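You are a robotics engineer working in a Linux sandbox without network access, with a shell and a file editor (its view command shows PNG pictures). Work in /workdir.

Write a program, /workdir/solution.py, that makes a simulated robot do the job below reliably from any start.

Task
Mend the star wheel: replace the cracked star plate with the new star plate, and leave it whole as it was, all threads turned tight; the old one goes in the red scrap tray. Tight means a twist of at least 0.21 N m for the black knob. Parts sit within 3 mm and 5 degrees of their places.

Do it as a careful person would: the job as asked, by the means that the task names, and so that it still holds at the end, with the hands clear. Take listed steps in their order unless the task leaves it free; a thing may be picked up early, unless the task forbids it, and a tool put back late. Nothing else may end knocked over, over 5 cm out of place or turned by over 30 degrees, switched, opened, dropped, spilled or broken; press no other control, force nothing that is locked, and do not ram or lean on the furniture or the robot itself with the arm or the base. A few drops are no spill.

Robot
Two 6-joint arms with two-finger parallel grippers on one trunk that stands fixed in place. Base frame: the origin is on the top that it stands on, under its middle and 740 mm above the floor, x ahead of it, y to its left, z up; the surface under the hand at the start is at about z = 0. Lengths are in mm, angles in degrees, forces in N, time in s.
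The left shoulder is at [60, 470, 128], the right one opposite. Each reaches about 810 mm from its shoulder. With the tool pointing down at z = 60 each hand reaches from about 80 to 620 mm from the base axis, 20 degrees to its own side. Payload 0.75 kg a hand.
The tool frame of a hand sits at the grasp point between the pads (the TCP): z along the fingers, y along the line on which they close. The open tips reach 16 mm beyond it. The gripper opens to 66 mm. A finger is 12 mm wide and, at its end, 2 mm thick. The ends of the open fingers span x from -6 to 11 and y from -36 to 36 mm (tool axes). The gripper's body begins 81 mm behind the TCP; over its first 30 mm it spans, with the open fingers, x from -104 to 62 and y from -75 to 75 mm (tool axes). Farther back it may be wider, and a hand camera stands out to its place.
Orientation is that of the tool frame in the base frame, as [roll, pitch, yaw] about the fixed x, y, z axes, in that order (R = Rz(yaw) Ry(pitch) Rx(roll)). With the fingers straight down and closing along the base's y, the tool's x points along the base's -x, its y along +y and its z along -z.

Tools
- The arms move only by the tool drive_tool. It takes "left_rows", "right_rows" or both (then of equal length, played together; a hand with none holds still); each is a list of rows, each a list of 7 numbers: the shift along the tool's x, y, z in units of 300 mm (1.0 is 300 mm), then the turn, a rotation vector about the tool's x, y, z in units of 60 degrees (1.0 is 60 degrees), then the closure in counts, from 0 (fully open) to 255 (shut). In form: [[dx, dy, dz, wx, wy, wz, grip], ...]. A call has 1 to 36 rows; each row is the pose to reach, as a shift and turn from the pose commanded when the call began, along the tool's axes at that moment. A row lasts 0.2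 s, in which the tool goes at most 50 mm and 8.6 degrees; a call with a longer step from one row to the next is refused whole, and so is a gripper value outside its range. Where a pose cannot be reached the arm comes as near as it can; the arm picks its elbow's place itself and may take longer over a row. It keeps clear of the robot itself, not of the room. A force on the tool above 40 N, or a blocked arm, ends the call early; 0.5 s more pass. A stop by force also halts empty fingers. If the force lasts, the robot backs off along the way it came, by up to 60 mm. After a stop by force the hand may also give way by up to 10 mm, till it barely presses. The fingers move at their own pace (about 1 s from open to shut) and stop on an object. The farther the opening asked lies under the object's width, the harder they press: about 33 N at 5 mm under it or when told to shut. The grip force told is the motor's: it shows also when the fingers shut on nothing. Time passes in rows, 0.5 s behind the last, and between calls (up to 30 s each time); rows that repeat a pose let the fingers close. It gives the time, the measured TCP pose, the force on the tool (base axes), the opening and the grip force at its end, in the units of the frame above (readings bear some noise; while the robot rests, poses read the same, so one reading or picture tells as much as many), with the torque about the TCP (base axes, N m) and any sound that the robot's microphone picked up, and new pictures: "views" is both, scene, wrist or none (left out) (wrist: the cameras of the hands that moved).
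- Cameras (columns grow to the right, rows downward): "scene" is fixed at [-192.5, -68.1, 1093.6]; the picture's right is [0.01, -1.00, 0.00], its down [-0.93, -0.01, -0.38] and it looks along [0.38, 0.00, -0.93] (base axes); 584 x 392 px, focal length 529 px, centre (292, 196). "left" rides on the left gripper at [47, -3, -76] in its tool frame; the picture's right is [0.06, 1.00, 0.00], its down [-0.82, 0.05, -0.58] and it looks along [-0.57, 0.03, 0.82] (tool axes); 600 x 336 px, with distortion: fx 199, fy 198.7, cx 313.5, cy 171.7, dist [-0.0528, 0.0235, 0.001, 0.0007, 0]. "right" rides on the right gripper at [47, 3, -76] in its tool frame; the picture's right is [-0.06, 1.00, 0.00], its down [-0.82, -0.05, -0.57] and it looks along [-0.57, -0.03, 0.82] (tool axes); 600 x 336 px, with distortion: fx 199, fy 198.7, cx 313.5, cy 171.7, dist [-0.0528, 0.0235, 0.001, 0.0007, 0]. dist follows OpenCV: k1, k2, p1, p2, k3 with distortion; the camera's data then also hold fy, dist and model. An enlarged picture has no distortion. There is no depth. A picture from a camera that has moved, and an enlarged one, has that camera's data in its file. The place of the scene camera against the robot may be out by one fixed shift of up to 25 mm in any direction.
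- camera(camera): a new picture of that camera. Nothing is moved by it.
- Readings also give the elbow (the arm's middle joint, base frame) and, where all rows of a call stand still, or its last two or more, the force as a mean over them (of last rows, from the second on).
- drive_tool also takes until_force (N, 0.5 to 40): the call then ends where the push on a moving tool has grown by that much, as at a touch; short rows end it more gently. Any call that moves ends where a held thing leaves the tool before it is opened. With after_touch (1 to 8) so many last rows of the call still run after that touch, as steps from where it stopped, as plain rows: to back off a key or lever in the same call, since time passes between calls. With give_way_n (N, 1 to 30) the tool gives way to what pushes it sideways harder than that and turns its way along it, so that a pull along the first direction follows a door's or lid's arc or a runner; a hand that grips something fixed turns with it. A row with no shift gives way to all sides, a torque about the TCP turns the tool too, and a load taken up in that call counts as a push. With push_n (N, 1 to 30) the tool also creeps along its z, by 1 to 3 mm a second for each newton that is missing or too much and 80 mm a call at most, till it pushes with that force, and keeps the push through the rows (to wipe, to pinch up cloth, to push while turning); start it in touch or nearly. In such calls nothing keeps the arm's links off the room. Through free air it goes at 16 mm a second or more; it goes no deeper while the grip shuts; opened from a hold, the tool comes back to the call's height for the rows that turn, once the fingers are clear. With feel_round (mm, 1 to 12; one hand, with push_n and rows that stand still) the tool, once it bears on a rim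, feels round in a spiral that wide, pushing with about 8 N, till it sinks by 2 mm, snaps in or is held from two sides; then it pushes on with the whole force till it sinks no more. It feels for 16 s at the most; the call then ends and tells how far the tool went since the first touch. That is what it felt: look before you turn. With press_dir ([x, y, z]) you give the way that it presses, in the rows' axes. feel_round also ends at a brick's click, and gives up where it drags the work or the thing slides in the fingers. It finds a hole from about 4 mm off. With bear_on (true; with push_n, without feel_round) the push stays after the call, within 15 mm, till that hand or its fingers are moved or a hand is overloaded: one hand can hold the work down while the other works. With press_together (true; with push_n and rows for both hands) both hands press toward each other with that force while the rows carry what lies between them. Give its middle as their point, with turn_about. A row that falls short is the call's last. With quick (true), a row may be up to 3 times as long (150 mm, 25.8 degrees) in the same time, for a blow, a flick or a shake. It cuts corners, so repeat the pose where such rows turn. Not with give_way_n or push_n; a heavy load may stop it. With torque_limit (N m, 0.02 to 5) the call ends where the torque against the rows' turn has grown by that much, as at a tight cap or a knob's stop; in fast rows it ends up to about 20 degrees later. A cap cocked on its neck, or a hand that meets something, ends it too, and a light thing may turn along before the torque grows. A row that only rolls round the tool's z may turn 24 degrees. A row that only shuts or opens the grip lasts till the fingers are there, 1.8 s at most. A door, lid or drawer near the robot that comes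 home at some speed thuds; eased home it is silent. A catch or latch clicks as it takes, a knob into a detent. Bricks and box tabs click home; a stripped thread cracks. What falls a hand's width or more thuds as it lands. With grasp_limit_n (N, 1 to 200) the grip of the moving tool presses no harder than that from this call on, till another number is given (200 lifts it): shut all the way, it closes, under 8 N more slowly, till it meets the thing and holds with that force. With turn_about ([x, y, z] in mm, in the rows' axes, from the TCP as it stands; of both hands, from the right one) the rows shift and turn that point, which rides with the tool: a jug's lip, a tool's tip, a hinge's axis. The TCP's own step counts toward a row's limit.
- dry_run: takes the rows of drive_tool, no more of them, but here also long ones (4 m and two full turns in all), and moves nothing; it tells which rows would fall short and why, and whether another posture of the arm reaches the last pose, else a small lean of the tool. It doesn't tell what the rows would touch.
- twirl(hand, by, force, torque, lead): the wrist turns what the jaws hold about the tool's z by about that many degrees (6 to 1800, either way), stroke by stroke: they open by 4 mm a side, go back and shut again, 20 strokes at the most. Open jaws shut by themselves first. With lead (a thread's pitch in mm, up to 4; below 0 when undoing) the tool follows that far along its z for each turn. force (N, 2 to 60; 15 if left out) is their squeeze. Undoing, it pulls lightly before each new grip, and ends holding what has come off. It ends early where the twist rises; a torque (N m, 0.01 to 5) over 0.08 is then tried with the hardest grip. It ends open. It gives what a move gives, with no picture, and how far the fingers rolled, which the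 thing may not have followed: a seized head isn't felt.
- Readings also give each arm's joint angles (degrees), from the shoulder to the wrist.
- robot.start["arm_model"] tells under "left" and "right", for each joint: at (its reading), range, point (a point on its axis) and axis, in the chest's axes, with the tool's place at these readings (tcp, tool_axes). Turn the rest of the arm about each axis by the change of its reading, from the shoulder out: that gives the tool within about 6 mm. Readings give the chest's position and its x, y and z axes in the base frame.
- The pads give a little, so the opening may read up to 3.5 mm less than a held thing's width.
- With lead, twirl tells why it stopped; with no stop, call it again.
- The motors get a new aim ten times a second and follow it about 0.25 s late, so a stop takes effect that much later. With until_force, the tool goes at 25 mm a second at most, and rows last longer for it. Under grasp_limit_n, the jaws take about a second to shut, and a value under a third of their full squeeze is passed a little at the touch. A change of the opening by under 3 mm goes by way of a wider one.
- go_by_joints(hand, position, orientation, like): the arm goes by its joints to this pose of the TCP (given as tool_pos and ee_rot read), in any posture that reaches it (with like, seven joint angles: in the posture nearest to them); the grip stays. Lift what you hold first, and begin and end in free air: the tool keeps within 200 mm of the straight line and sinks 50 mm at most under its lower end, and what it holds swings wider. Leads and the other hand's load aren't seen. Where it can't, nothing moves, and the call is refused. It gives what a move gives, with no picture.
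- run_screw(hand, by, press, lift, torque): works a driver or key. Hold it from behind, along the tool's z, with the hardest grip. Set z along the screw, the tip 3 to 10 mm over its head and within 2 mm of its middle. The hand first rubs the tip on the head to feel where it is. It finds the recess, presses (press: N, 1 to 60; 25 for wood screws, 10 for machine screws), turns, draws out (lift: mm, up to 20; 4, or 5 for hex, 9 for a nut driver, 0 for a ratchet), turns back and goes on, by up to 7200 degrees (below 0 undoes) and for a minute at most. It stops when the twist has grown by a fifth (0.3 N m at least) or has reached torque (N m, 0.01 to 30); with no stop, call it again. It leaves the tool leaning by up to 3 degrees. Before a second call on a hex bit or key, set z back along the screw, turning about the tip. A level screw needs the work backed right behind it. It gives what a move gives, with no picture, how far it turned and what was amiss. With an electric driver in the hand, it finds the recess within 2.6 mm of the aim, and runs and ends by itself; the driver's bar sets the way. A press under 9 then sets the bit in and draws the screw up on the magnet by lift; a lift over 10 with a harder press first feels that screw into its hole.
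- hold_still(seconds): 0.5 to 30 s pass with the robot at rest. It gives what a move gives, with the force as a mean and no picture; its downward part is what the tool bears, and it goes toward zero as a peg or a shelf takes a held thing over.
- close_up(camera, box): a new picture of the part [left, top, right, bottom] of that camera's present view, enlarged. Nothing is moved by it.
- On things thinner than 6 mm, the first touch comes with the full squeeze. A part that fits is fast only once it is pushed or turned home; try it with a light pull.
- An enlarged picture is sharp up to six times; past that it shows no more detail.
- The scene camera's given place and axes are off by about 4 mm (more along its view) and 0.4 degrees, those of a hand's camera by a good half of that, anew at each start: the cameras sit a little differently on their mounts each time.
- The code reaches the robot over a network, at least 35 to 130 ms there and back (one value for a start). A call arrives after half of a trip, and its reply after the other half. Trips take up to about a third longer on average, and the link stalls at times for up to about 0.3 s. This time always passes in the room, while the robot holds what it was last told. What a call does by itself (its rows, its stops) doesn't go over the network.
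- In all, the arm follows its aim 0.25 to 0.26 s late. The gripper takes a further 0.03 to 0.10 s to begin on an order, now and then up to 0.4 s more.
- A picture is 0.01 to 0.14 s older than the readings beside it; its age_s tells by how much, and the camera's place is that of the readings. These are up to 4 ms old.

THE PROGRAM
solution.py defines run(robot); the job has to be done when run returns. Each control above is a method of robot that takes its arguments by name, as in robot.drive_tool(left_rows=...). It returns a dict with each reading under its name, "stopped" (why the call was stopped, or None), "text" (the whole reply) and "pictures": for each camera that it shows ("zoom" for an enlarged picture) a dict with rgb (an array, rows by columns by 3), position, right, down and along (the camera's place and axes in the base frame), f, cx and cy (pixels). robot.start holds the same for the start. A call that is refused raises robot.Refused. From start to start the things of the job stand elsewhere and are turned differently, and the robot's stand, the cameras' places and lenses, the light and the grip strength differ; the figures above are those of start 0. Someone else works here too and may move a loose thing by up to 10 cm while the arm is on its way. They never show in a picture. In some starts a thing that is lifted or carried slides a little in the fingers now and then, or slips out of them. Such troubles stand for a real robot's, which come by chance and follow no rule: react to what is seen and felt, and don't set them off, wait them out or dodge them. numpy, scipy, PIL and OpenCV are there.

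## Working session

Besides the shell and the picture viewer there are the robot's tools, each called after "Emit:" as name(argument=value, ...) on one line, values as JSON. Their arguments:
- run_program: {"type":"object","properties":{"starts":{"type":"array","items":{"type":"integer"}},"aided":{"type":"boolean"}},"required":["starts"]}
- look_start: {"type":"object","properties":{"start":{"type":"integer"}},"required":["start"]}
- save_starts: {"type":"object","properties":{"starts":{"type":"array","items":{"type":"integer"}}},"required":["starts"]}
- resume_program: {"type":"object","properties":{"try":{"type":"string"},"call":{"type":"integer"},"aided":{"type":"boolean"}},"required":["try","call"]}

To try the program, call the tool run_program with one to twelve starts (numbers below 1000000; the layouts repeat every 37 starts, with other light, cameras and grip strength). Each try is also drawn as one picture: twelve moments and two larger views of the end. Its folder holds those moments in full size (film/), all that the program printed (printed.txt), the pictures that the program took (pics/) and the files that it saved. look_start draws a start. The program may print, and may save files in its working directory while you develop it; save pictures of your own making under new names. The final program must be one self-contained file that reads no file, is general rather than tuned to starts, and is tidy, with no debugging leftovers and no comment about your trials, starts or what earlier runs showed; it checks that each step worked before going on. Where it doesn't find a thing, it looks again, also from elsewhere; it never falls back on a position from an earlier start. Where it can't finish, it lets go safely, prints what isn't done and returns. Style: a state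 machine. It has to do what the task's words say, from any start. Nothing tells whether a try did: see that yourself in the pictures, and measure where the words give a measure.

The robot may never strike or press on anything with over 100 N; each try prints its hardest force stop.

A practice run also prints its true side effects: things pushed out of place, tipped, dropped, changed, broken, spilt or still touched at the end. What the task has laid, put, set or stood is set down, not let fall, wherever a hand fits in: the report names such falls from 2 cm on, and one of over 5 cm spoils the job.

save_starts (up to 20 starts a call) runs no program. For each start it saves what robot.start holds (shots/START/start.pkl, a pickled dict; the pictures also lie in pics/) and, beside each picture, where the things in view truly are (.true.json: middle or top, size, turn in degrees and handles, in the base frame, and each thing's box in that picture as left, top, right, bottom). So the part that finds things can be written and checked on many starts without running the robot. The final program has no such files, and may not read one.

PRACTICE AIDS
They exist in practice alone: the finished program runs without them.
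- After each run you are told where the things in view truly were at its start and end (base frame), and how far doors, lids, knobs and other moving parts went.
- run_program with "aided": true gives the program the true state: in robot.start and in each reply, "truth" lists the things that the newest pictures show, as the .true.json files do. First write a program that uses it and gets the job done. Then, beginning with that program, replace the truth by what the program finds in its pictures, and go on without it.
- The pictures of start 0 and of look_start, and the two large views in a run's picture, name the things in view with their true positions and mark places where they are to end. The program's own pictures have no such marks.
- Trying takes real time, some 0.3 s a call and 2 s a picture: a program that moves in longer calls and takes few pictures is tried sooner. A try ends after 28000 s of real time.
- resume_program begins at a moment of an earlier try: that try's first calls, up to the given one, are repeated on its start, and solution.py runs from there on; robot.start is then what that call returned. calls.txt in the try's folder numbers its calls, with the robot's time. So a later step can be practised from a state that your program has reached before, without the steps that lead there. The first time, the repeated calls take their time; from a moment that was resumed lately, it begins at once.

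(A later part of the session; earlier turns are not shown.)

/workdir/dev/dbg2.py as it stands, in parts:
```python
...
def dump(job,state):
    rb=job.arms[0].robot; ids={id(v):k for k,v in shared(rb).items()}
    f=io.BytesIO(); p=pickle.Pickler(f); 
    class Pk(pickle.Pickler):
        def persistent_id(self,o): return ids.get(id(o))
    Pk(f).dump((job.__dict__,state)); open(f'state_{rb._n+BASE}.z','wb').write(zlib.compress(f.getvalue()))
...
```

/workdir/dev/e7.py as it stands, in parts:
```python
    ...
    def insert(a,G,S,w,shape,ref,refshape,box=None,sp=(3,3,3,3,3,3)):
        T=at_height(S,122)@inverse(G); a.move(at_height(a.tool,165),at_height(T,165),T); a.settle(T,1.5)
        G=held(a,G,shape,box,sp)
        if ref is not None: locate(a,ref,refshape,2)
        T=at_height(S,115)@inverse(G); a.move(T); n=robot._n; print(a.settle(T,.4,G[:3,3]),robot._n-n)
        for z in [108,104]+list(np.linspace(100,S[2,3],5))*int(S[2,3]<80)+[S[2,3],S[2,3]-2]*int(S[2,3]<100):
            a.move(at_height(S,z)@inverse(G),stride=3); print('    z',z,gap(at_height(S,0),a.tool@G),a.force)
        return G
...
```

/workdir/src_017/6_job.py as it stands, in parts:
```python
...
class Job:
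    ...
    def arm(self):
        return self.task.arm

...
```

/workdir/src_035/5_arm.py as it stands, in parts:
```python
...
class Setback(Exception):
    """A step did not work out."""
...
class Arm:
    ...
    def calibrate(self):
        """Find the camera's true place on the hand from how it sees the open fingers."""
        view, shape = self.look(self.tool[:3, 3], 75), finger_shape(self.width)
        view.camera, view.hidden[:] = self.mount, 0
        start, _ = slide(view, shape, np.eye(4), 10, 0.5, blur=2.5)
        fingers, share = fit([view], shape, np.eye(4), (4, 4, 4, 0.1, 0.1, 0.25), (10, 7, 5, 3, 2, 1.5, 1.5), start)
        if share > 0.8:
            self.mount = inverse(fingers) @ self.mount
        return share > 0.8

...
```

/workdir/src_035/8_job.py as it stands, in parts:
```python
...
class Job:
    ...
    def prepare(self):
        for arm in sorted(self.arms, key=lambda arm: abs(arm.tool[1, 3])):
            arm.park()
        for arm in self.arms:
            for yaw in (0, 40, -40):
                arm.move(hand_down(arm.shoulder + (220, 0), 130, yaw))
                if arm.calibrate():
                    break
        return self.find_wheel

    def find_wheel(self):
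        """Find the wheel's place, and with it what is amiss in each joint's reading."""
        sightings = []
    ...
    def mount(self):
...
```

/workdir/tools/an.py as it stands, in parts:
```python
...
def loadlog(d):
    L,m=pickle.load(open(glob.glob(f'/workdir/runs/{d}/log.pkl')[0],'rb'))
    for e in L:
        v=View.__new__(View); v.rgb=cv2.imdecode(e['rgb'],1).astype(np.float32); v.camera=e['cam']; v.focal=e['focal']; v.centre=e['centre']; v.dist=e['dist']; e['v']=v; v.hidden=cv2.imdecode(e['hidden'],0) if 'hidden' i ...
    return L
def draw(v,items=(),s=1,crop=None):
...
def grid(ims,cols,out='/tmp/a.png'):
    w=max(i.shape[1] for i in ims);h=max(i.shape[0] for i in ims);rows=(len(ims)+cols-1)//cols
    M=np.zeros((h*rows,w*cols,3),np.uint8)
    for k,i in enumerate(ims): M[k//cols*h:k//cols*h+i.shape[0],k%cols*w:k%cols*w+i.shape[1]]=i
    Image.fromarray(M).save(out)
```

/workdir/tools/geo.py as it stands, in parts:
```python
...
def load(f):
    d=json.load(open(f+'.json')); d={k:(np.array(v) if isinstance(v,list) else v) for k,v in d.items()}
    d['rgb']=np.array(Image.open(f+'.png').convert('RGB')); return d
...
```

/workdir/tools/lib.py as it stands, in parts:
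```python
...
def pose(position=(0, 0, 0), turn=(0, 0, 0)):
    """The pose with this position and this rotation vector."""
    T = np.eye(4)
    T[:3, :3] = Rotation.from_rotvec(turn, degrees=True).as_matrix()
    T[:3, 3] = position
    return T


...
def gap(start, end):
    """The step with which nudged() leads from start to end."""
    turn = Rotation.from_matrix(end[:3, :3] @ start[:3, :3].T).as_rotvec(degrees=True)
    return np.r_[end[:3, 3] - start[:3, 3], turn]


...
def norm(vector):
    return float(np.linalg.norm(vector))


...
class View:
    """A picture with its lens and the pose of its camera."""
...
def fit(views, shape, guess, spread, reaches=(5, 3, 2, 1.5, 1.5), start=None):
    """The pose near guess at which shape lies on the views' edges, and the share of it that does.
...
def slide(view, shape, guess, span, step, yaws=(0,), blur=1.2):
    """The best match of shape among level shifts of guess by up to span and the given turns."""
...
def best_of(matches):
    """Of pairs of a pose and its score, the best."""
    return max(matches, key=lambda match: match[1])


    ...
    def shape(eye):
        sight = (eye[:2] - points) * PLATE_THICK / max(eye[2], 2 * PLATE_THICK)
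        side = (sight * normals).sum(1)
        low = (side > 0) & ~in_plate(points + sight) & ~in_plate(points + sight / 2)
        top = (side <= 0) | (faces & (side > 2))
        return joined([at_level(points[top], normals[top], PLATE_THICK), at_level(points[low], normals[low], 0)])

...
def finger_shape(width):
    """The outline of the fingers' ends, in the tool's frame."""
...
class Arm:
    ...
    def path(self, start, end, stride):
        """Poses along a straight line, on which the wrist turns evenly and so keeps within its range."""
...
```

```bash
cd /workdir && cat tools/an.py; cat src/2_view.py src/3_shapes.py
```

```text
import sys,glob,pickle,json; sys.path.insert(0,'/workdir/tools')
from lib import *
from PIL import Image
np.set_printoptions(suppress=True,precision=2,linewidth=200)
def loadlog(d):
    L,m=pickle.load(open(glob.glob(f'/workdir/runs/{d}/log.pkl')[0],'rb'))
    for e in L:
        v=View.__new__(View); v.rgb=cv2.imdecode(e['rgb'],1).astype(np.float32); v.camera=e['cam']; v.focal=e['focal']; v.centre=e['centre']; v.dist=e['dist']; e['v']=v; v.hidden=cv2.imdecode(e['hidden'],0) if 'hidden' in e else np.zeros(v.rgb.shape[:2],np.uint8)
    return L
def draw(v,items=(),s=1,crop=None):
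    im=cv2.resize(v.rgb.astype(np.uint8),None,fx=s,fy=s,interpolation=cv2.INTER_CUBIC)
    for it,c in zip(items,[(255,0,0),(0,255,0),(255,255,0),(255,0,255),(0,255,255)]*5):
        uv=v.edges(*it)[1] if isinstance(it,tuple) else v.project(np.array(it,float).reshape(-1,3))
        for u in uv:
            x,y=int((u[0]+.5)*s),int((u[1]+.5)*s)
            if s>1.5 or not isinstance(it,tuple): cv2.circle(im,(x,y),1,c,-1)
            elif 0<=x<im.shape[1] and 0<=y<im.shape[0]: im[y,x]=c
    if crop: im=im[int(crop[1]*s):int(crop[3]*s),int(crop[0]*s):int(crop[2]*s)]
    return im
def grid(ims,cols,out='/tmp/a.png'):
    w=max(i.shape[1] for i in ims);h=max(i.shape[0] for i in ims);rows=(len(ims)+cols-1)//cols
    M=np.zeros((h*rows,w*cols,3),np.uint8)
    for k,i in enumerate(ims): M[k//cols*h:k//cols*h+i.shape[0],k%cols*w:k%cols*w+i.shape[1]]=i
    Image.fromarray(M).save(out)
# ---------------------------------------------------------------------------
# Pictures, and fitting the edges of known shapes to them
# ---------------------------------------------------------------------------


def camera_pose(picture):
    axes = np.array([picture["right"], picture["down"], picture["along"]]).T
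    return pose(picture["position"], Rotation.from_matrix(axes).as_rotvec(degrees=True))


def sample(image, pixels):
    """The image's values at an (n, m, 2) array of pixels."""
    pixels = np.clip(pixels, -1e4, 1e4).astype(np.float32)
    return cv2.remap(image, pixels[..., 0], pixels[..., 1], cv2.INTER_LINEAR, borderMode=cv2.BORDER_REPLICATE)


def edge_field(image, blur, floor):
    """Cosine and sine of twice the edges' direction, fading where the contrast is under floor."""
    smooth = cv2.GaussianBlur(image, (0, 0), blur)
    dx = cv2.Sobel(smooth, cv2.CV_32F, 1, 0, scale=1 / 8)
    dy = cv2.Sobel(smooth, cv2.CV_32F, 0, 1, scale=1 / 8)
    xx, xy, yy = (dx * dx).mean(2), (dx * dy).mean(2), (dy * dy).mean(2)
    return np.dstack([xx - yy, 2 * xy]) / (xx + yy + floor ** 2)[..., None]


def doubled(normals):
    """What edge_field gives at clear edges with these normals."""
    return np.c_[normals[:, 0] ** 2 - normals[:, 1] ** 2, 2 * normals[:, 0] * normals[:, 1]]


class View:
    """A picture with its lens and the pose of its camera."""

    def __init__(self, picture, camera=None):
        self.rgb = np.asarray(picture["rgb"], np.float32)
        self.camera = camera_pose(picture) if camera is None else camera
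        self.focal = np.array([picture["f"], picture.get("fy") or picture["f"]], float)
        self.centre = np.array([picture["cx"], picture["cy"]], float) - 0.5
        self.dist = np.zeros(5) if picture.get("dist") is None else np.array(picture["dist"], float)
        self.hidden = np.zeros(self.rgb.shape[:2], np.uint8)

    @functools.lru_cache(maxsize=4)
    def field(self, blur):
        return edge_field(self.rgb, blur, 1.5)

    def hide(self, polygon):
        """Leave out the part of the picture that this polygon in space covers."""
        cv2.fillPoly(self.hidden, [np.clip(self.project(polygon), -2e4, 2e4).astype(np.int32)], 1)

    def project(self, points):
        local = apply(inverse(self.camera), points)
        depth = np.maximum(local[..., 2], 1.0)
        x, y = local[..., 0] / depth, local[..., 1] / depth
        k1, k2, p1, p2, k3 = self.dist
        rr = x * x + y * y
        gain = 1 + rr * (k1 + rr * (k2 + rr * k3))
        bent = [x * gain + 2 * p1 * x * y + p2 * (rr + 2 * x * x), y * gain + p1 * (rr + 2 * y * y) + 2 * p2 * x * y]
        return np.stack(bent, -1) * self.focal + self.centre

    def shows(self, pixels, margin=2):
        height, width = self.rgb.shape[:2]
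        inside = np.clip(pixels, margin, np.array([width, height]) - 1 - margin)
        column, row = np.moveaxis(np.round(inside).astype(int), -1, 0)
        return np.all(inside == pixels, axis=-1) & (self.hidden[row, column] == 0)

    def edges(self, shape, T):
        """A shape's edge points at pose T: in space, in the picture, and their normals there."""
        points, tangents = shape(apply(inverse(T), self.camera[:3, 3]))
        pixels = self.project(apply(T, points))
        along = self.project(apply(T, points + 0.05 * tangents)) - pixels
        along /= np.linalg.norm(along, axis=1)[:, None] + 1e-12
        keep = self.shows(pixels)
        return apply(T, points)[keep], pixels[keep], np.c_[-along[:, 1], along[:, 0]][keep]

    def nearest_edges(self, pixels, normals, reach):
        """How far along each normal the likeliest edge lies, and its contrast."""
        steps = np.arange(-reach - 2, reach + 2.01, 0.5)
        profile = sample(self.rgb, pixels[:, None] + normals[:, None] * steps[:, None])
        slope = 2 * ndimage.gaussian_filter1d(profile, 1.4, axis=1, order=1, mode="nearest")
        slope = np.sqrt((slope ** 2).mean(2))
        before, here, after = slope[:, :-2], slope[:, 1:-1], slope[:, 2:]
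        merit = (here >= before) & (here > after)
        merit = merit * here / (here + 6) * np.exp(-0.5 * (steps[1:-1] / (0.7 * reach)) ** 2)
        best = np.arange(len(pixels)), merit.argmax(1)
        bend = np.minimum(before[best] - 2 * here[best] + after[best], -1e-6)
        shift = np.clip(0.25 * (before[best] - after[best]) / bend, -0.25, 0.25)
        return steps[1:-1][best[1]] + shift, here[best] * (merit[best] > 0)


def fit(views, shape, guess, spread, reaches=(5, 3, 2, 1.5, 1.5), start=None):
    """The pose near guess at which shape lies on the views' edges, and the share of it that does.

    spread tells how far guess may be out, for each part of a step as in nudged().
    """
    T, share = guess if start is None else start, 0.0
    stiffness = np.diag(1 / np.array(spread, float) ** 2)
    for reach in reaches:
        slopes, misses, contrasts = [], [], []
        for view in views:
            points, pixels, normals = view.edges(shape, T)
            if not len(points):
                continue
            moves = [np.broadcast_to(axis, points.shape) for axis in np.eye(3)]
            moves += [np.radians(np.cross(axis, points - T[:3, 3])) for axis in np.eye(3)]
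            slopes.append(((view.project(points + 0.01 * np.array(moves)) - pixels) * normals).sum(2).T / 0.01)
            miss, contrast = view.nearest_edges(pixels, normals, reach)
            misses.append(miss)
            contrasts.append(contrast)
        if sum(map(len, misses)) < 12:
            return T, 0.0
        slopes, misses, contrasts = np.vstack(slopes), np.concatenate(misses), np.concatenate(contrasts)
        step, off = np.zeros(6), gap(guess, T)
        for scale in reach * np.array([1, 0.6, 0.4, 0.3, 0.25, 0.25]):
            weights = contrasts ** 2 / (contrasts ** 2 + 4) / (1 + ((misses - slopes @ step) / scale) ** 2) ** 2
            weighted = slopes.T * weights
            step = np.linalg.solve(weighted @ slopes + stiffness, weighted @ misses - stiffness @ off)
        T = nudged(T, step)
        share = float(np.mean((np.abs(misses - slopes @ step) < 0.6 * reach) & (contrasts > 1.2)))
    return T, share


def slide(view, shape, guess, span, step, yaws=(0,), blur=1.2):
    """The best match of shape among level shifts of guess by up to span and the given turns."""
    field = view.field(blur)
    line = np.arange(-span, span + 0.01, step)
    shifts = np.stack(np.meshgrid(line, line, [0.0]), -1).reshape(-1, 3)
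    best = guess, -1.0
    for yaw in yaws:
        T = turned(guess, yaw)
        points, _, normals = view.edges(shape, T)
        if len(points) < 12:
            continue
        pixels = view.project(points + shifts[:, None])
        scores = ((sample(field, pixels) * doubled(normals)).sum(2) * view.shows(pixels)).mean(1)
        if scores.max() > best[1]:
            best = pose(shifts[scores.argmax()]) @ T, float(scores.max())
    return best


def best_of(matches):
    """Of pairs of a pose and its score, the best."""
    return max(matches, key=lambda match: match[1])


def ranked(matches):
    """Of such pairs, the poses from the best to the worst."""
    return [match[0] for match in sorted(matches, key=lambda match: -match[1])]


def seek(view, shape, guess, span, spread):
    """Fit shape from guess, and from its best match within span of guess. Gives the better fit."""
    if norm(guess[:3, 3] - view.camera[:3, 3]) / view.focal[0] < 0.3:
        step, blur, reaches = 0.5, 2.0, (8, 5, 3, 2.5, 2.5)
    else:
        step, blur, reaches = 1.0, 1.2, (5, 3, 2, 1.5, 1.5)
    starts = guess, slide(view, shape, guess, span, step, blur=blur)[0]
    return best_of(fit([view], shape, guess, spread, reaches, start) for start in starts)


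# ---------------------------------------------------------------------------
# The parts' shapes. Each has its origin in the middle of its underside, and
# gives the edge points and their tangents as seen from an eye in its own frame.
# ---------------------------------------------------------------------------

PLATE_RADIUS, PLATE_THICK = 80.0, 10.0
POCKET_CIRCLE, POCKET_RADIUS = 74.0, 18.5
BORE_RADIUS, HOLE_RADIUS = 12.75, 4.75
STUD_TOP = 110.4
STUDS = [36.0 * toward(angle) for angle in (0, 120, 240)]
POCKETS = [POCKET_CIRCLE * toward(angle) for angle in range(30, 360, 60)]
CORNERS = np.array([(1, 1), (-1, 1), (-1, -1), (1, -1)])
FOOT_SCREWS = 53.0 * CORNERS


def arc(centre, radius, count, first=0.0, last=360.0):
    """Points on a circle's arc, and their directions from its centre."""
    normals = toward(first + (last - first) * (np.arange(count) + 0.5) / count).T
    return np.asarray(centre) + radius * normals, normals


def at_level(points, normals, z):
    flat = np.zeros(len(points))
    return np.c_[points, flat + z], np.c_[-normals[:, 1], normals[:, 0], flat]


def joined(pieces):
    return np.vstack([piece[0] for piece in pieces]), np.vstack([piece[1] for piece in pieces])


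def plate_outline():
    """The rim and the bore of a star plate, with normals that point out of the material."""
    R, C, r = PLATE_RADIUS, POCKET_CIRCLE, POCKET_RADIUS
    tooth = 30 - np.degrees(np.arccos((R * R + C * C - r * r) / (2 * R * C)))
    pocket = np.degrees(np.arccos((r * r + C * C - R * R) / (2 * r * C)))
    teeth = joined([arc((0, 0), R, 16, angle - tooth, angle + tooth) for angle in range(0, 360, 60)])
    hollows = [arc(at, r, 22, heading(-at) - pocket, heading(-at) + pocket) for at in POCKETS]
    points, normals = joined(hollows + [arc((0, 0), BORE_RADIUS, 30)])
    return joined([teeth, (points, -normals)])


OUTLINE = plate_outline()
HOLES = joined([(points, -normals) for points, normals in (arc(at, HOLE_RADIUS, 16) for at in STUDS)])


def in_plate(points):
    radius = np.linalg.norm(points, axis=-1)
    solid = (radius < PLATE_RADIUS) & (radius > BORE_RADIUS)
    for centres, size in ((POCKETS, POCKET_RADIUS), (STUDS, HOLE_RADIUS)):
        for centre in centres:
            solid &= np.linalg.norm(points - centre, axis=-1) > size
    return solid


def plate_shape(holes=True, faces=True):
    """A star plate; faces: with the edges between its top and the sides in view."""
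    points, normals = joined([OUTLINE, HOLES]) if holes else OUTLINE

    def shape(eye):
        sight = (eye[:2] - points) * PLATE_THICK / max(eye[2], 2 * PLATE_THICK)
        side = (sight * normals).sum(1)
        low = (side > 0) & ~in_plate(points + sight) & ~in_plate(points + sight / 2)
        top = (side <= 0) | (faces & (side > 2))
        return joined([at_level(points[top], normals[top], PLATE_THICK), at_level(points[low], normals[low], 0)])

    return shape


def segment(start, end, count):
    start, end = np.array(start, float), np.array(end, float)
    shares = (np.arange(count)[:, None] + 1) / (count + 1)
    return start + (end - start) * shares, np.tile((end - start) / norm(end - start), (count, 1))


def finger_shape(width):
    """The outline of the fingers' ends, in the tool's frame."""
    pieces = []
    for side in (-1, 1):
        y = side * width / 2
        pieces += [segment((-1.4, y, 16), (8.5, y, 16), 14),
                   segment((-1.4, y, 16), (-12.1, y + side * 2.97, -14), 24),
                   segment((8.5, y + side * 1.76, 16), (14.6, y + side * 14.8, -14), 24)]
    return lambda eye: joined(pieces)


def finger_cover(width):
    """Two polygons in the tool's frame that cover the fingers as the hand's camera sees them."""
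    corners = np.array([(9.5, -0.7, 17), (-2.4, -0.7, 17), (-29.5, 6.8, -60), (-29.5, 95, -60),
                        (22.5, 95, -24), (22.5, 24, -24), (17, 16, -17), (9.5, 2, 17)])
    return [(corners + (0, width / 2, 0)) * (1, side, 1) for side in (-1, 1)]


def circle(radius, z, count=40, centre=(0, 0)):
    return at_level(*arc(centre, radius, count), z)


def flanks(radius, low, high, eye, count=8):
    """The two straight sides of a cylinder's outline."""
    if norm(eye[:2]) < 1.5 * radius:
        return []
    spread = np.degrees(np.arccos(radius / norm(eye[:2])))
    feet = [radius * toward(heading(eye) + side * spread) for side in (-1, 1)]
    return [segment((*foot, low), (*foot, high), count) for foot in feet]


def in_sight(pieces, eye, cylinders):
    """What the cylinders, each given as radius, bottom and top, leave to be seen of these edges."""
    points, tangents = joined(pieces)
    rays = points + (eye - points) / norm(eye) * np.array([1, 2, 4, 7, 11, 16, 22])[:, None, None]
    out, z = np.linalg.norm(rays[..., :2], axis=2), rays[..., 2]
    inside = [(out < radius - 0.2) & (z > low + 0.2) & (z < high - 0.2) for radius, low, high in cylinders]
    hidden = np.any(inside, (0, 1))
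    return points[~hidden], tangents[~hidden]


def ends_in_sight(eye, height):
    """The height of the end of a round part that is turned to the eye, if one is."""
    slant = 0.25 * norm(eye[:2])
    return [height] if eye[2] > height + slant else [0] if eye[2] < -slant else []


def spacer_shape(eye):
    pieces = [circle(10, 32), circle(10, 0)] + flanks(10, 0, 32, eye, 8 if norm(eye[:2]) < abs(eye[2]) else 18)
    bores = [circle(4.75, np.clip(z, 1, 31), 24) for z in ends_in_sight(eye, 32)]
    return joined([in_sight(pieces, eye, [(10, 0, 32)])] + bores)


def ring_shape(eye):
    """The brass ring in a knob's top."""
    return joined([circle(6.3, 22), circle(4.7, 22)])


def knob_shape(eye):
    """A knob. Its lobed head passes for a cylinder only from the side."""
    pieces = [circle(9, 0)] + flanks(9, 0, 7.3, eye, 10)
    if norm(eye[:2]) > 2 * abs(eye[2] - 11):
        pieces += [circle(13, 22, 24)] + flanks(14, 10, 21, eye, 4)
    rings = [ring_shape(eye) if z else joined([circle(6, 0), circle(5.2, 0, 20)]) for z in ends_in_sight(eye, 22)]
    return joined([in_sight(pieces, eye, [(9, 0, 10), (14, 10, 21.5)])] + rings)


def holes_shape(eye):
    return at_level(*HOLES, PLATE_THICK)


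def stud_edges(stud, eye):
    """A stud's flanks and the far side of its tip."""
    foot = np.r_[stud, 0]
    far = heading(foot - eye)
    tip = at_level(*arc((0, 0), 3, 10, far - 70, far + 70), STUD_TOP)
    points, tangents = joined([tip] + flanks(4, 54, 106, eye - foot, 14))
    return points + foot, tangents


def hub_shape(eye):
    """The bare wheel: its square foot with four screws, its hub and its studs."""
    pieces = [circle(5, 13, 16, screw) for screw in FOOT_SCREWS]
    for start, end in zip(CORNERS, np.roll(CORNERS, -1, axis=0)):
        z = 0 if eye[:2] @ (start + end) / 2 > 65 else 8.5
        pieces.append(segment((*65 * start, z), (*65 * end, z), 24))
    points, tangents = joined(pieces)
    crossing = points + (eye - points) * (45 - points[:, 2:]) / (eye[2] - points[:, 2:])
    free = np.linalg.norm(crossing[:, :2], axis=1) > 52
    rim, normals = arc((0, 0), 48, 80)
    hub = [circle(9.3, 60, 24), at_level(rim, normals, np.where(normals @ eye[:2] > 48, 40.5, 49.5))]
    return joined([(points[free], tangents[free])] + hub + [stud_edges(stud, eye) for stud in STUDS])
```

```bash
cd /workdir && cat > /tmp/c.py <<'E'
import sys; sys.path.insert(0,'/workdir/tools')
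from an import *
L=loadlog('035_start161')
ims=[]
for e in L:
    if e['by']!='calibrate': continue
    v=e['v']; v.camera=e['mount']; v.hidden[:]=0; shape=finger_shape(e['width'])
    start,sc=slide(v,shape,np.eye(4),10,0.5,blur=2.5)
    T,s=fit([v],shape,np.eye(4),(4,4,4,.1,.1,.25),(10,7,5,3,2,1.5,1.5),start)
    print(e['side'],e['width'],start[:3,3],round(sc,2),gap(np.eye(4),T),s)
    ims.append(draw(v,[(shape,T)],1.6))
grid(ims,2)
for e in L: 
    if e['side']=='right': m=e['mount']
print(gap(L[0]['mount'],m))
E
python3 /tmp/c.py
```

```text
right 66.0 [-1.5  6.   0. ] 0.63 [ 0.34  4.44 -5.56 -0.01  0.02  0.02] 0.5819672131147541
right 66.0 [-1.5  6.   0. ] 0.58 [ 0.19  4.58 -5.09 -0.01  0.02  0.07] 0.5737704918032787
right 66.0 [-1.5  6.   0. ] 0.62 [-0.51  5.29 -2.97 -0.02  0.    0.33] 0.6829268292682927
left 65.7 [-1.5 -1.   0. ] 0.98 [-1.67 -1.19  0.95  0.02  0.01 -0.02] 1.0
[0. 0. 0. 0. 0. 0.]
```

View /tmp/a.png

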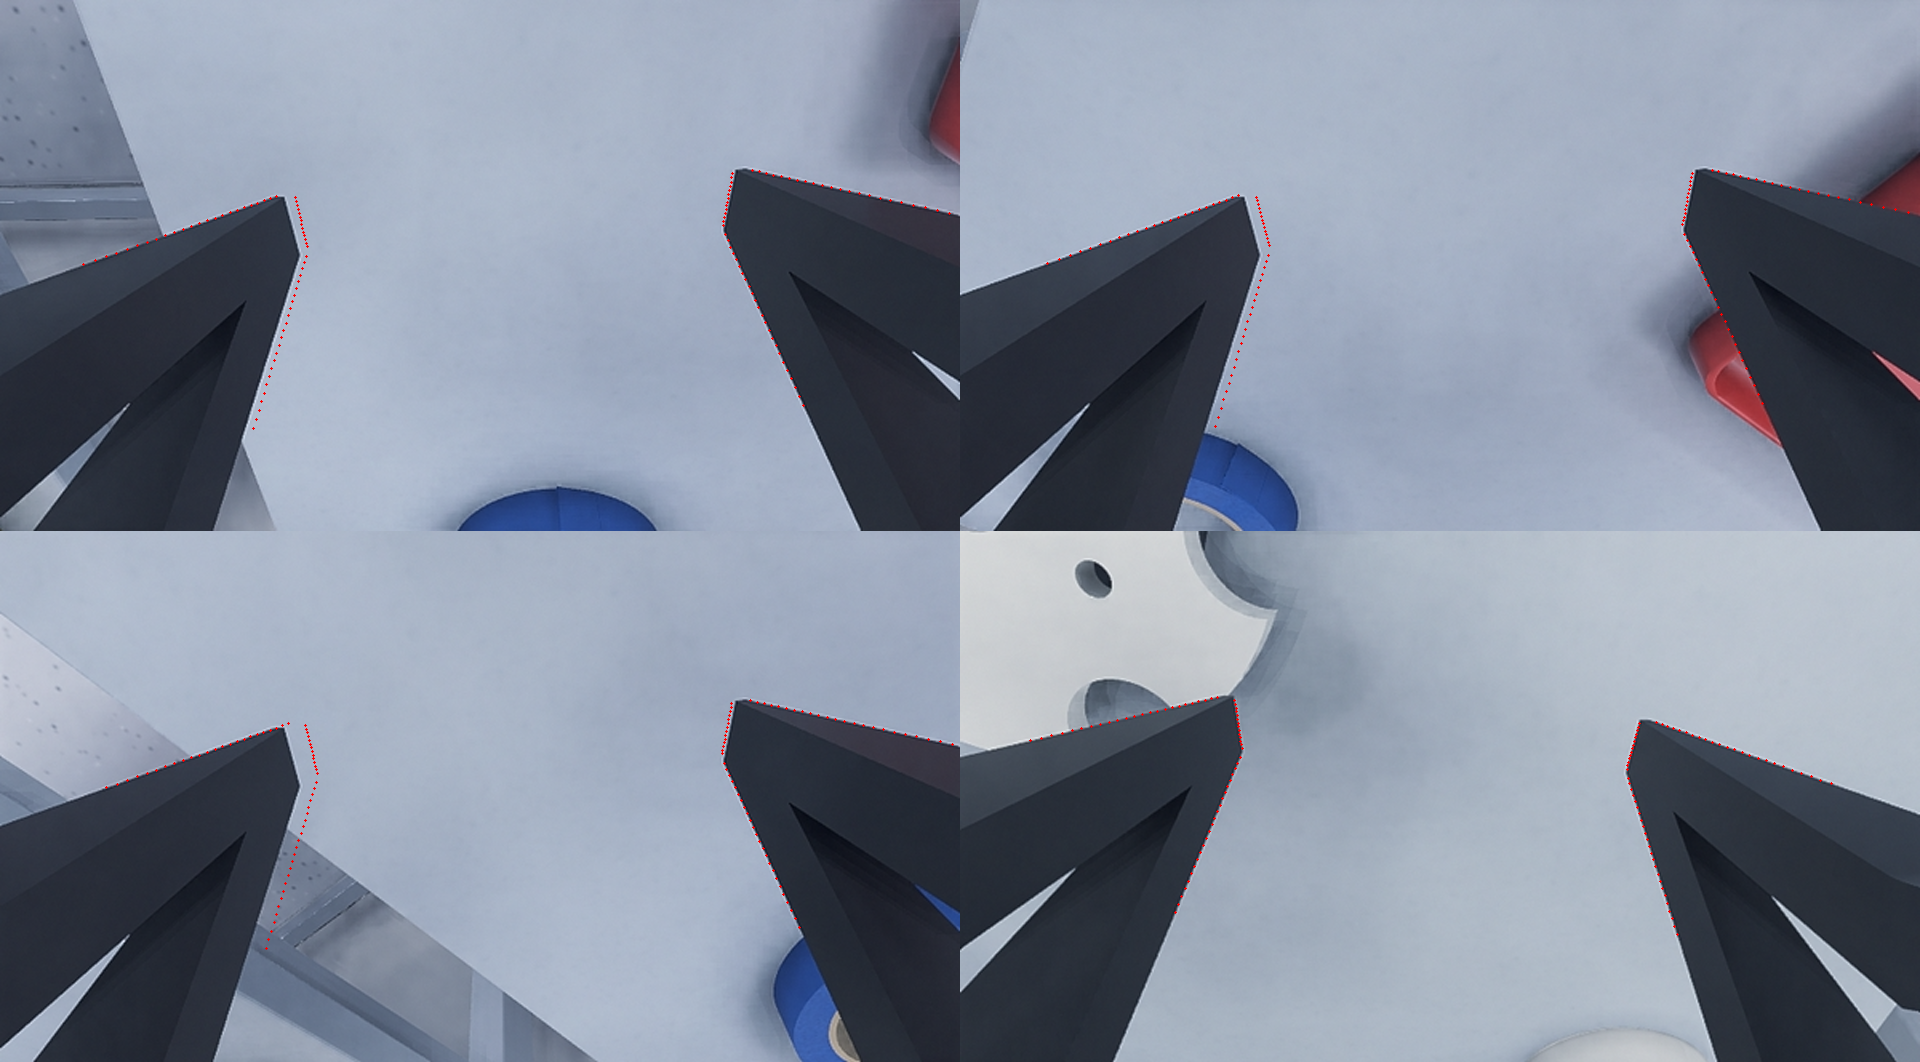

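```bash
cd /workdir && cat > /tmp/c0.py <<'E'
import sys,os; sys.path.insert(0,'/workdir/tools')
from an import *
out=[]
for d in sorted(glob.glob('/workdir/runs/0[23]*')):
    if not os.path.exists(d+'/log.pkl'): continue
    try: L,m=pickle.load(open(d+'/log.pkl','rb'))
    except Exception as e: continue
    for e in L[:8]:
        if e.get('by')=='calibrate': out.append((os.path.basename(d),e))
pickle.dump(out,open('/tmp/cal.pkl','wb')); print(len(out))
E
time python3 /tmp/c0.py
cat > /tmp/c1.py <<'E'
import sys,os,time; sys.path.insert(0,'/workdir/tools')
from an import *
C=pickle.load(open('/tmp/cal.pkl','rb')); R=[]
for d,e in C:
    v=View.__new__(View); v.rgb=cv2.imdecode(e['rgb'],1).astype(np.float32); v.focal=e['focal']; v.centre=e['centre']; v.dist=e['dist']; v.hidden=np.zeros(v.rgb.shape[:2],np.uint8)
    v.camera=e['mount']; shape=finger_shape(e['width'])
    start,sc=slide(v,shape,np.eye(4),10,0.5,blur=2.5)
    T0,s0=fit([v],shape,np.eye(4),(4,4,4,.1,.1,.25),(10,7,5,3,2,1.5,1.5),start)
    t=time.time()
    start,sc=best_of(slide(v,shape,pose(dep*v.camera[:3,2]),10,0.5,blur=2.5) for dep in range(-15,16,3))
    T,s=fit([v],shape,np.eye(4),(4,4,4,.1,.1,.25),(10,7,5,3,2,1.5,1.5),start)
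    R.append(np.r_[T[:3,3]@v.camera[:3,:3],gap(np.eye(4),T)[3:],s,s0,norm(gap(T,T0))])
    if s<.95 or norm(gap(T,T0))>.1: print(d,e['side'],e['width'],R[-1],round(time.time()-t,2))
R=np.array(R); print(R.mean(0),R.std(0),np.abs(R).max(0),sep='\n')
E
time python3 /tmp/c1.py
```

```text
206
035_start161 right 66.0 [ 3.67  3.44 -7.1   0.01  0.01 -0.24  1.    0.58  2.46] 0.27
035_start161 right 66.0 [ 3.67  3.44 -7.09  0.01  0.01 -0.25  1.    0.57  2.96] 0.29
035_start161 right 66.0 [ 3.68  3.44 -7.1   0.01  0.01 -0.24  1.    0.68  5.33] 0.27
[ 0.28 -0.14  0.21 -0.    0.01  0.01  1.    0.99  0.05]
[1.52 1.45 2.84 0.02 0.02 0.17 0.   0.05 0.45]
[5.03 3.8  7.1  0.05 0.04 0.46 1.   1.   5.33]
real	0m21.883s
user	0m1.411s
sys	0m2.540s

real	1m4.800s
user	0m57.475s
sys	0m7.813s
```

```bash
cd /workdir && python3 - <<'E'
import re
p='src/5_arm.py'; s=open(p).read()
a='''        start, _ = slide(view, shape, np.eye(4), 10, 0.5, blur=2.5)
'''
b='''        depths = [pose(depth * self.mount[:3, 2]) for depth in range(-15, 16, 3)]
        start, _ = best_of(slide(view, shape, T, 10, 0.5, blur=2.5) for T in depths)
'''
assert s.count(a)==1; open(p,'w').write(s.replace(a,b))
p='src/8_job.py'; s=open(p).read()
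a='''                if arm.calibrate():
                    break
        return self.find_wheel
'''
b='''                if arm.calibrate():
                    break
            else:
                raise Setback(f"the {arm.side} camera does not see the fingers as it should")
        return self.find_wheel
'''
assert s.count(a)==1; open(p,'w').write(s.replace(a,b))
E
for s in 162 164 166 169 170; do echo == $s; grep -n -B6 -A12 -e 'SETBACK' -e 'STATE search' runs/035_start$s/out.txt | grep -v '      \. ' | cut -c1-170 | head -24; done
```

```text
== 162
530-    seek 136 sight_load shape 1.0 [-0.01 -0.05  0.43 -0.04  0.3   0.01] -> [-60.33  -0.1   18.61] 0.3
533-    seek 137 sight_load shape 0.99 [-0.02  0.02  0.1  -0.02  0.06  0.04] -> [-60.35  -0.07  18.71] 0.4
535-   !! 504 726.9 left [204.52 104.74 114.21] 37.9 ['stopped in row 5 (left hand): the force on the tool changed by as much as was asked; the commanded pose now li']
536:SETBACK 504 stopped in row 5 (left hand): the force on the tool changed by as much as w ['mount', 'touch_down', 'move']
537-STATE recover 504 new plate to the wheel  
541-STATE lift 507 new plate to the wheel  
543-    seek 138 sight_load shape 0.98 [-0.45 -0.08 -3.31  0.4  -3.06  0.03] -> [-60.8   -0.15  15.4 ] 2.8
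544-STATE mount 509 new plate to the wheel  
548-    seek 139 sight_load shape 0.99 [-0.01 -0.01  0.16  0.06  0.1  -0.06] -> [-60.81  -0.17  15.56] 2.7
== 164
741-    seek 182 sight_wheel shape 0.5 [ 0.17 -1.14 -3.47 -0.68  0.73  0.15] -> [177.18  48.24  88.53] 1.0
742-    seek 182 sight_wheel shape 0.5 [ 0.17 -1.14 -3.47 -0.68  0.73  0.15] -> [177.18  48.24  88.53] 1.0
743:SETBACK 675 the wheel does not look as it should ['screw', 'clasp_knob', 'measure_knob']
744-STATE recover 675 knob to the wheel  
748:STATE search 678 knob to the wheel  
749-   TRUTH knob {} last [212.22  50.71 113.55]
752-    IDENT 184 [180.    54.   101.71] None 1.3
753-    IDENT 185 [176.   118.    59.86] None 1.0
754-    IDENT 186 [180.   118.   101.71] None 1.1
755-    IDENT 187 [176. 122.   0.] None 1.4
756-    IDENT 188 [176. 120.   9.] None 1.7
757-    IDENT 189 [182.   -12.   101.71] None 1.4
758-    IDENT 190 [180.   -30.    59.86] None 2.0
759-    IDENT 191 [236.    82.   101.71] None 2.0
760-    IDENT 192 [254. -10.   0.] None 2.0
== 166
530-STATE begin_task 497 spacer to the wheel  
531-STATE take 497 spacer to the wheel  
533-STATE pick 498 spacer to the wheel  (array([213.7 , 610.5 ,  14.14]), 0, 'hold', 0)
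535-    seek 140 sight_part spacer_shape 0.06 [  0.77 -11.57   0.58   0.02  -0.     0.01] -> [214.53 598.93  -1.28] 0.2
536:STATE search 500 spacer to the wheel  
537-   TRUTH spacer {} last [213.7  610.5   14.14]
540-    IDENT 142 [268.   514.     9.49] None 0.5
541-    IDENT 143 [276. 678.   0.] (array([272.67, 675.33,   7.1 ]), 1) 0.6
542-STATE begin_task 507 spacer to the wheel  
543-STATE take 507 spacer to the wheel  
545-STATE pick 508 spacer to the wheel  (array([272.67, 675.33,   7.1 ]), 1, 'hold', 36)
547-    seek 144 sight_part spacer_shape 0.92 [ 0.74 -0.82  2.99  0.29 -0.03 -0.33] -> [273.21 674.3   -5.92] 0.9
== 169
574-    seek 148 sight_part spacer_shape 0.87 [-0.27  0.34 -1.39  0.42 -0.88  0.51] -> [266.58 568.29  -2.53] 1.2
579-    seek 149 sight_part spacer_shape 0.01 [-0.09 -0.34 -0.14  0.    0.01  0.01] -> [266.49 567.95  -2.67] 1.2
580:STATE search 537 spacer to the wheel  
581-   TRUTH spacer {} last [266.26 568.23  13.46]
584-    IDENT 151 [266.   410.     9.57] None 0.6
585-    IDENT 152 [300. 652.   0.] (array([298.33, 649.46,   6.9 ]), 1) 0.6
586-STATE begin_task 544 spacer to the wheel  
587-STATE take 544 spacer to the wheel  
589-STATE pick 545 spacer to the wheel  (array([298.33, 649.46,   6.9 ]), 1, 'hold', 0)
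591-    seek 153 sight_part spacer_shape 0.88 [-2.61 -2.29  6.65  0.38 -0.13  0.02] -> [295.68 647.    -2.45] 0.2
== 170
717-STATE pick 655 knob to the wheel  (array([262.05, 284.86,   9.3 ]), 0, 'hold', 0)
719-    seek 178 sight_part knob_shape 0.91 [-0.18  0.38 -0.38 -0.03  0.04  0.  ] -> [261.87 285.25  -2.08] 0.0
722-    seek 179 sight_part knob_shape 0.01 [ 0.12 -0.04 -0.01 -0.    0.    0.  ] -> [261.99 285.21  -2.09] 0.0
723:STATE search 660 knob to the wheel  
724-   TRUTH knob {} last [261.88 285.25   8.92]
727-    IDENT 181 [270. 378.   0.] (array([269.29, 380.  ,   5.65]), 1) 1.1
728-STATE begin_task 666 knob to the wheel  
729-STATE take 666 knob to the wheel  
731-STATE pick 667 knob to the wheel  (array([269.29, 380.  ,   5.65]), 1, 'hold', 0)
733-    seek 182 sight_part knob_shape 0.93 [-1.75 -1.68  2.64 -0.03 -0.05  0.07] -> [267.47 378.21  -2.7 ] 0.7
```

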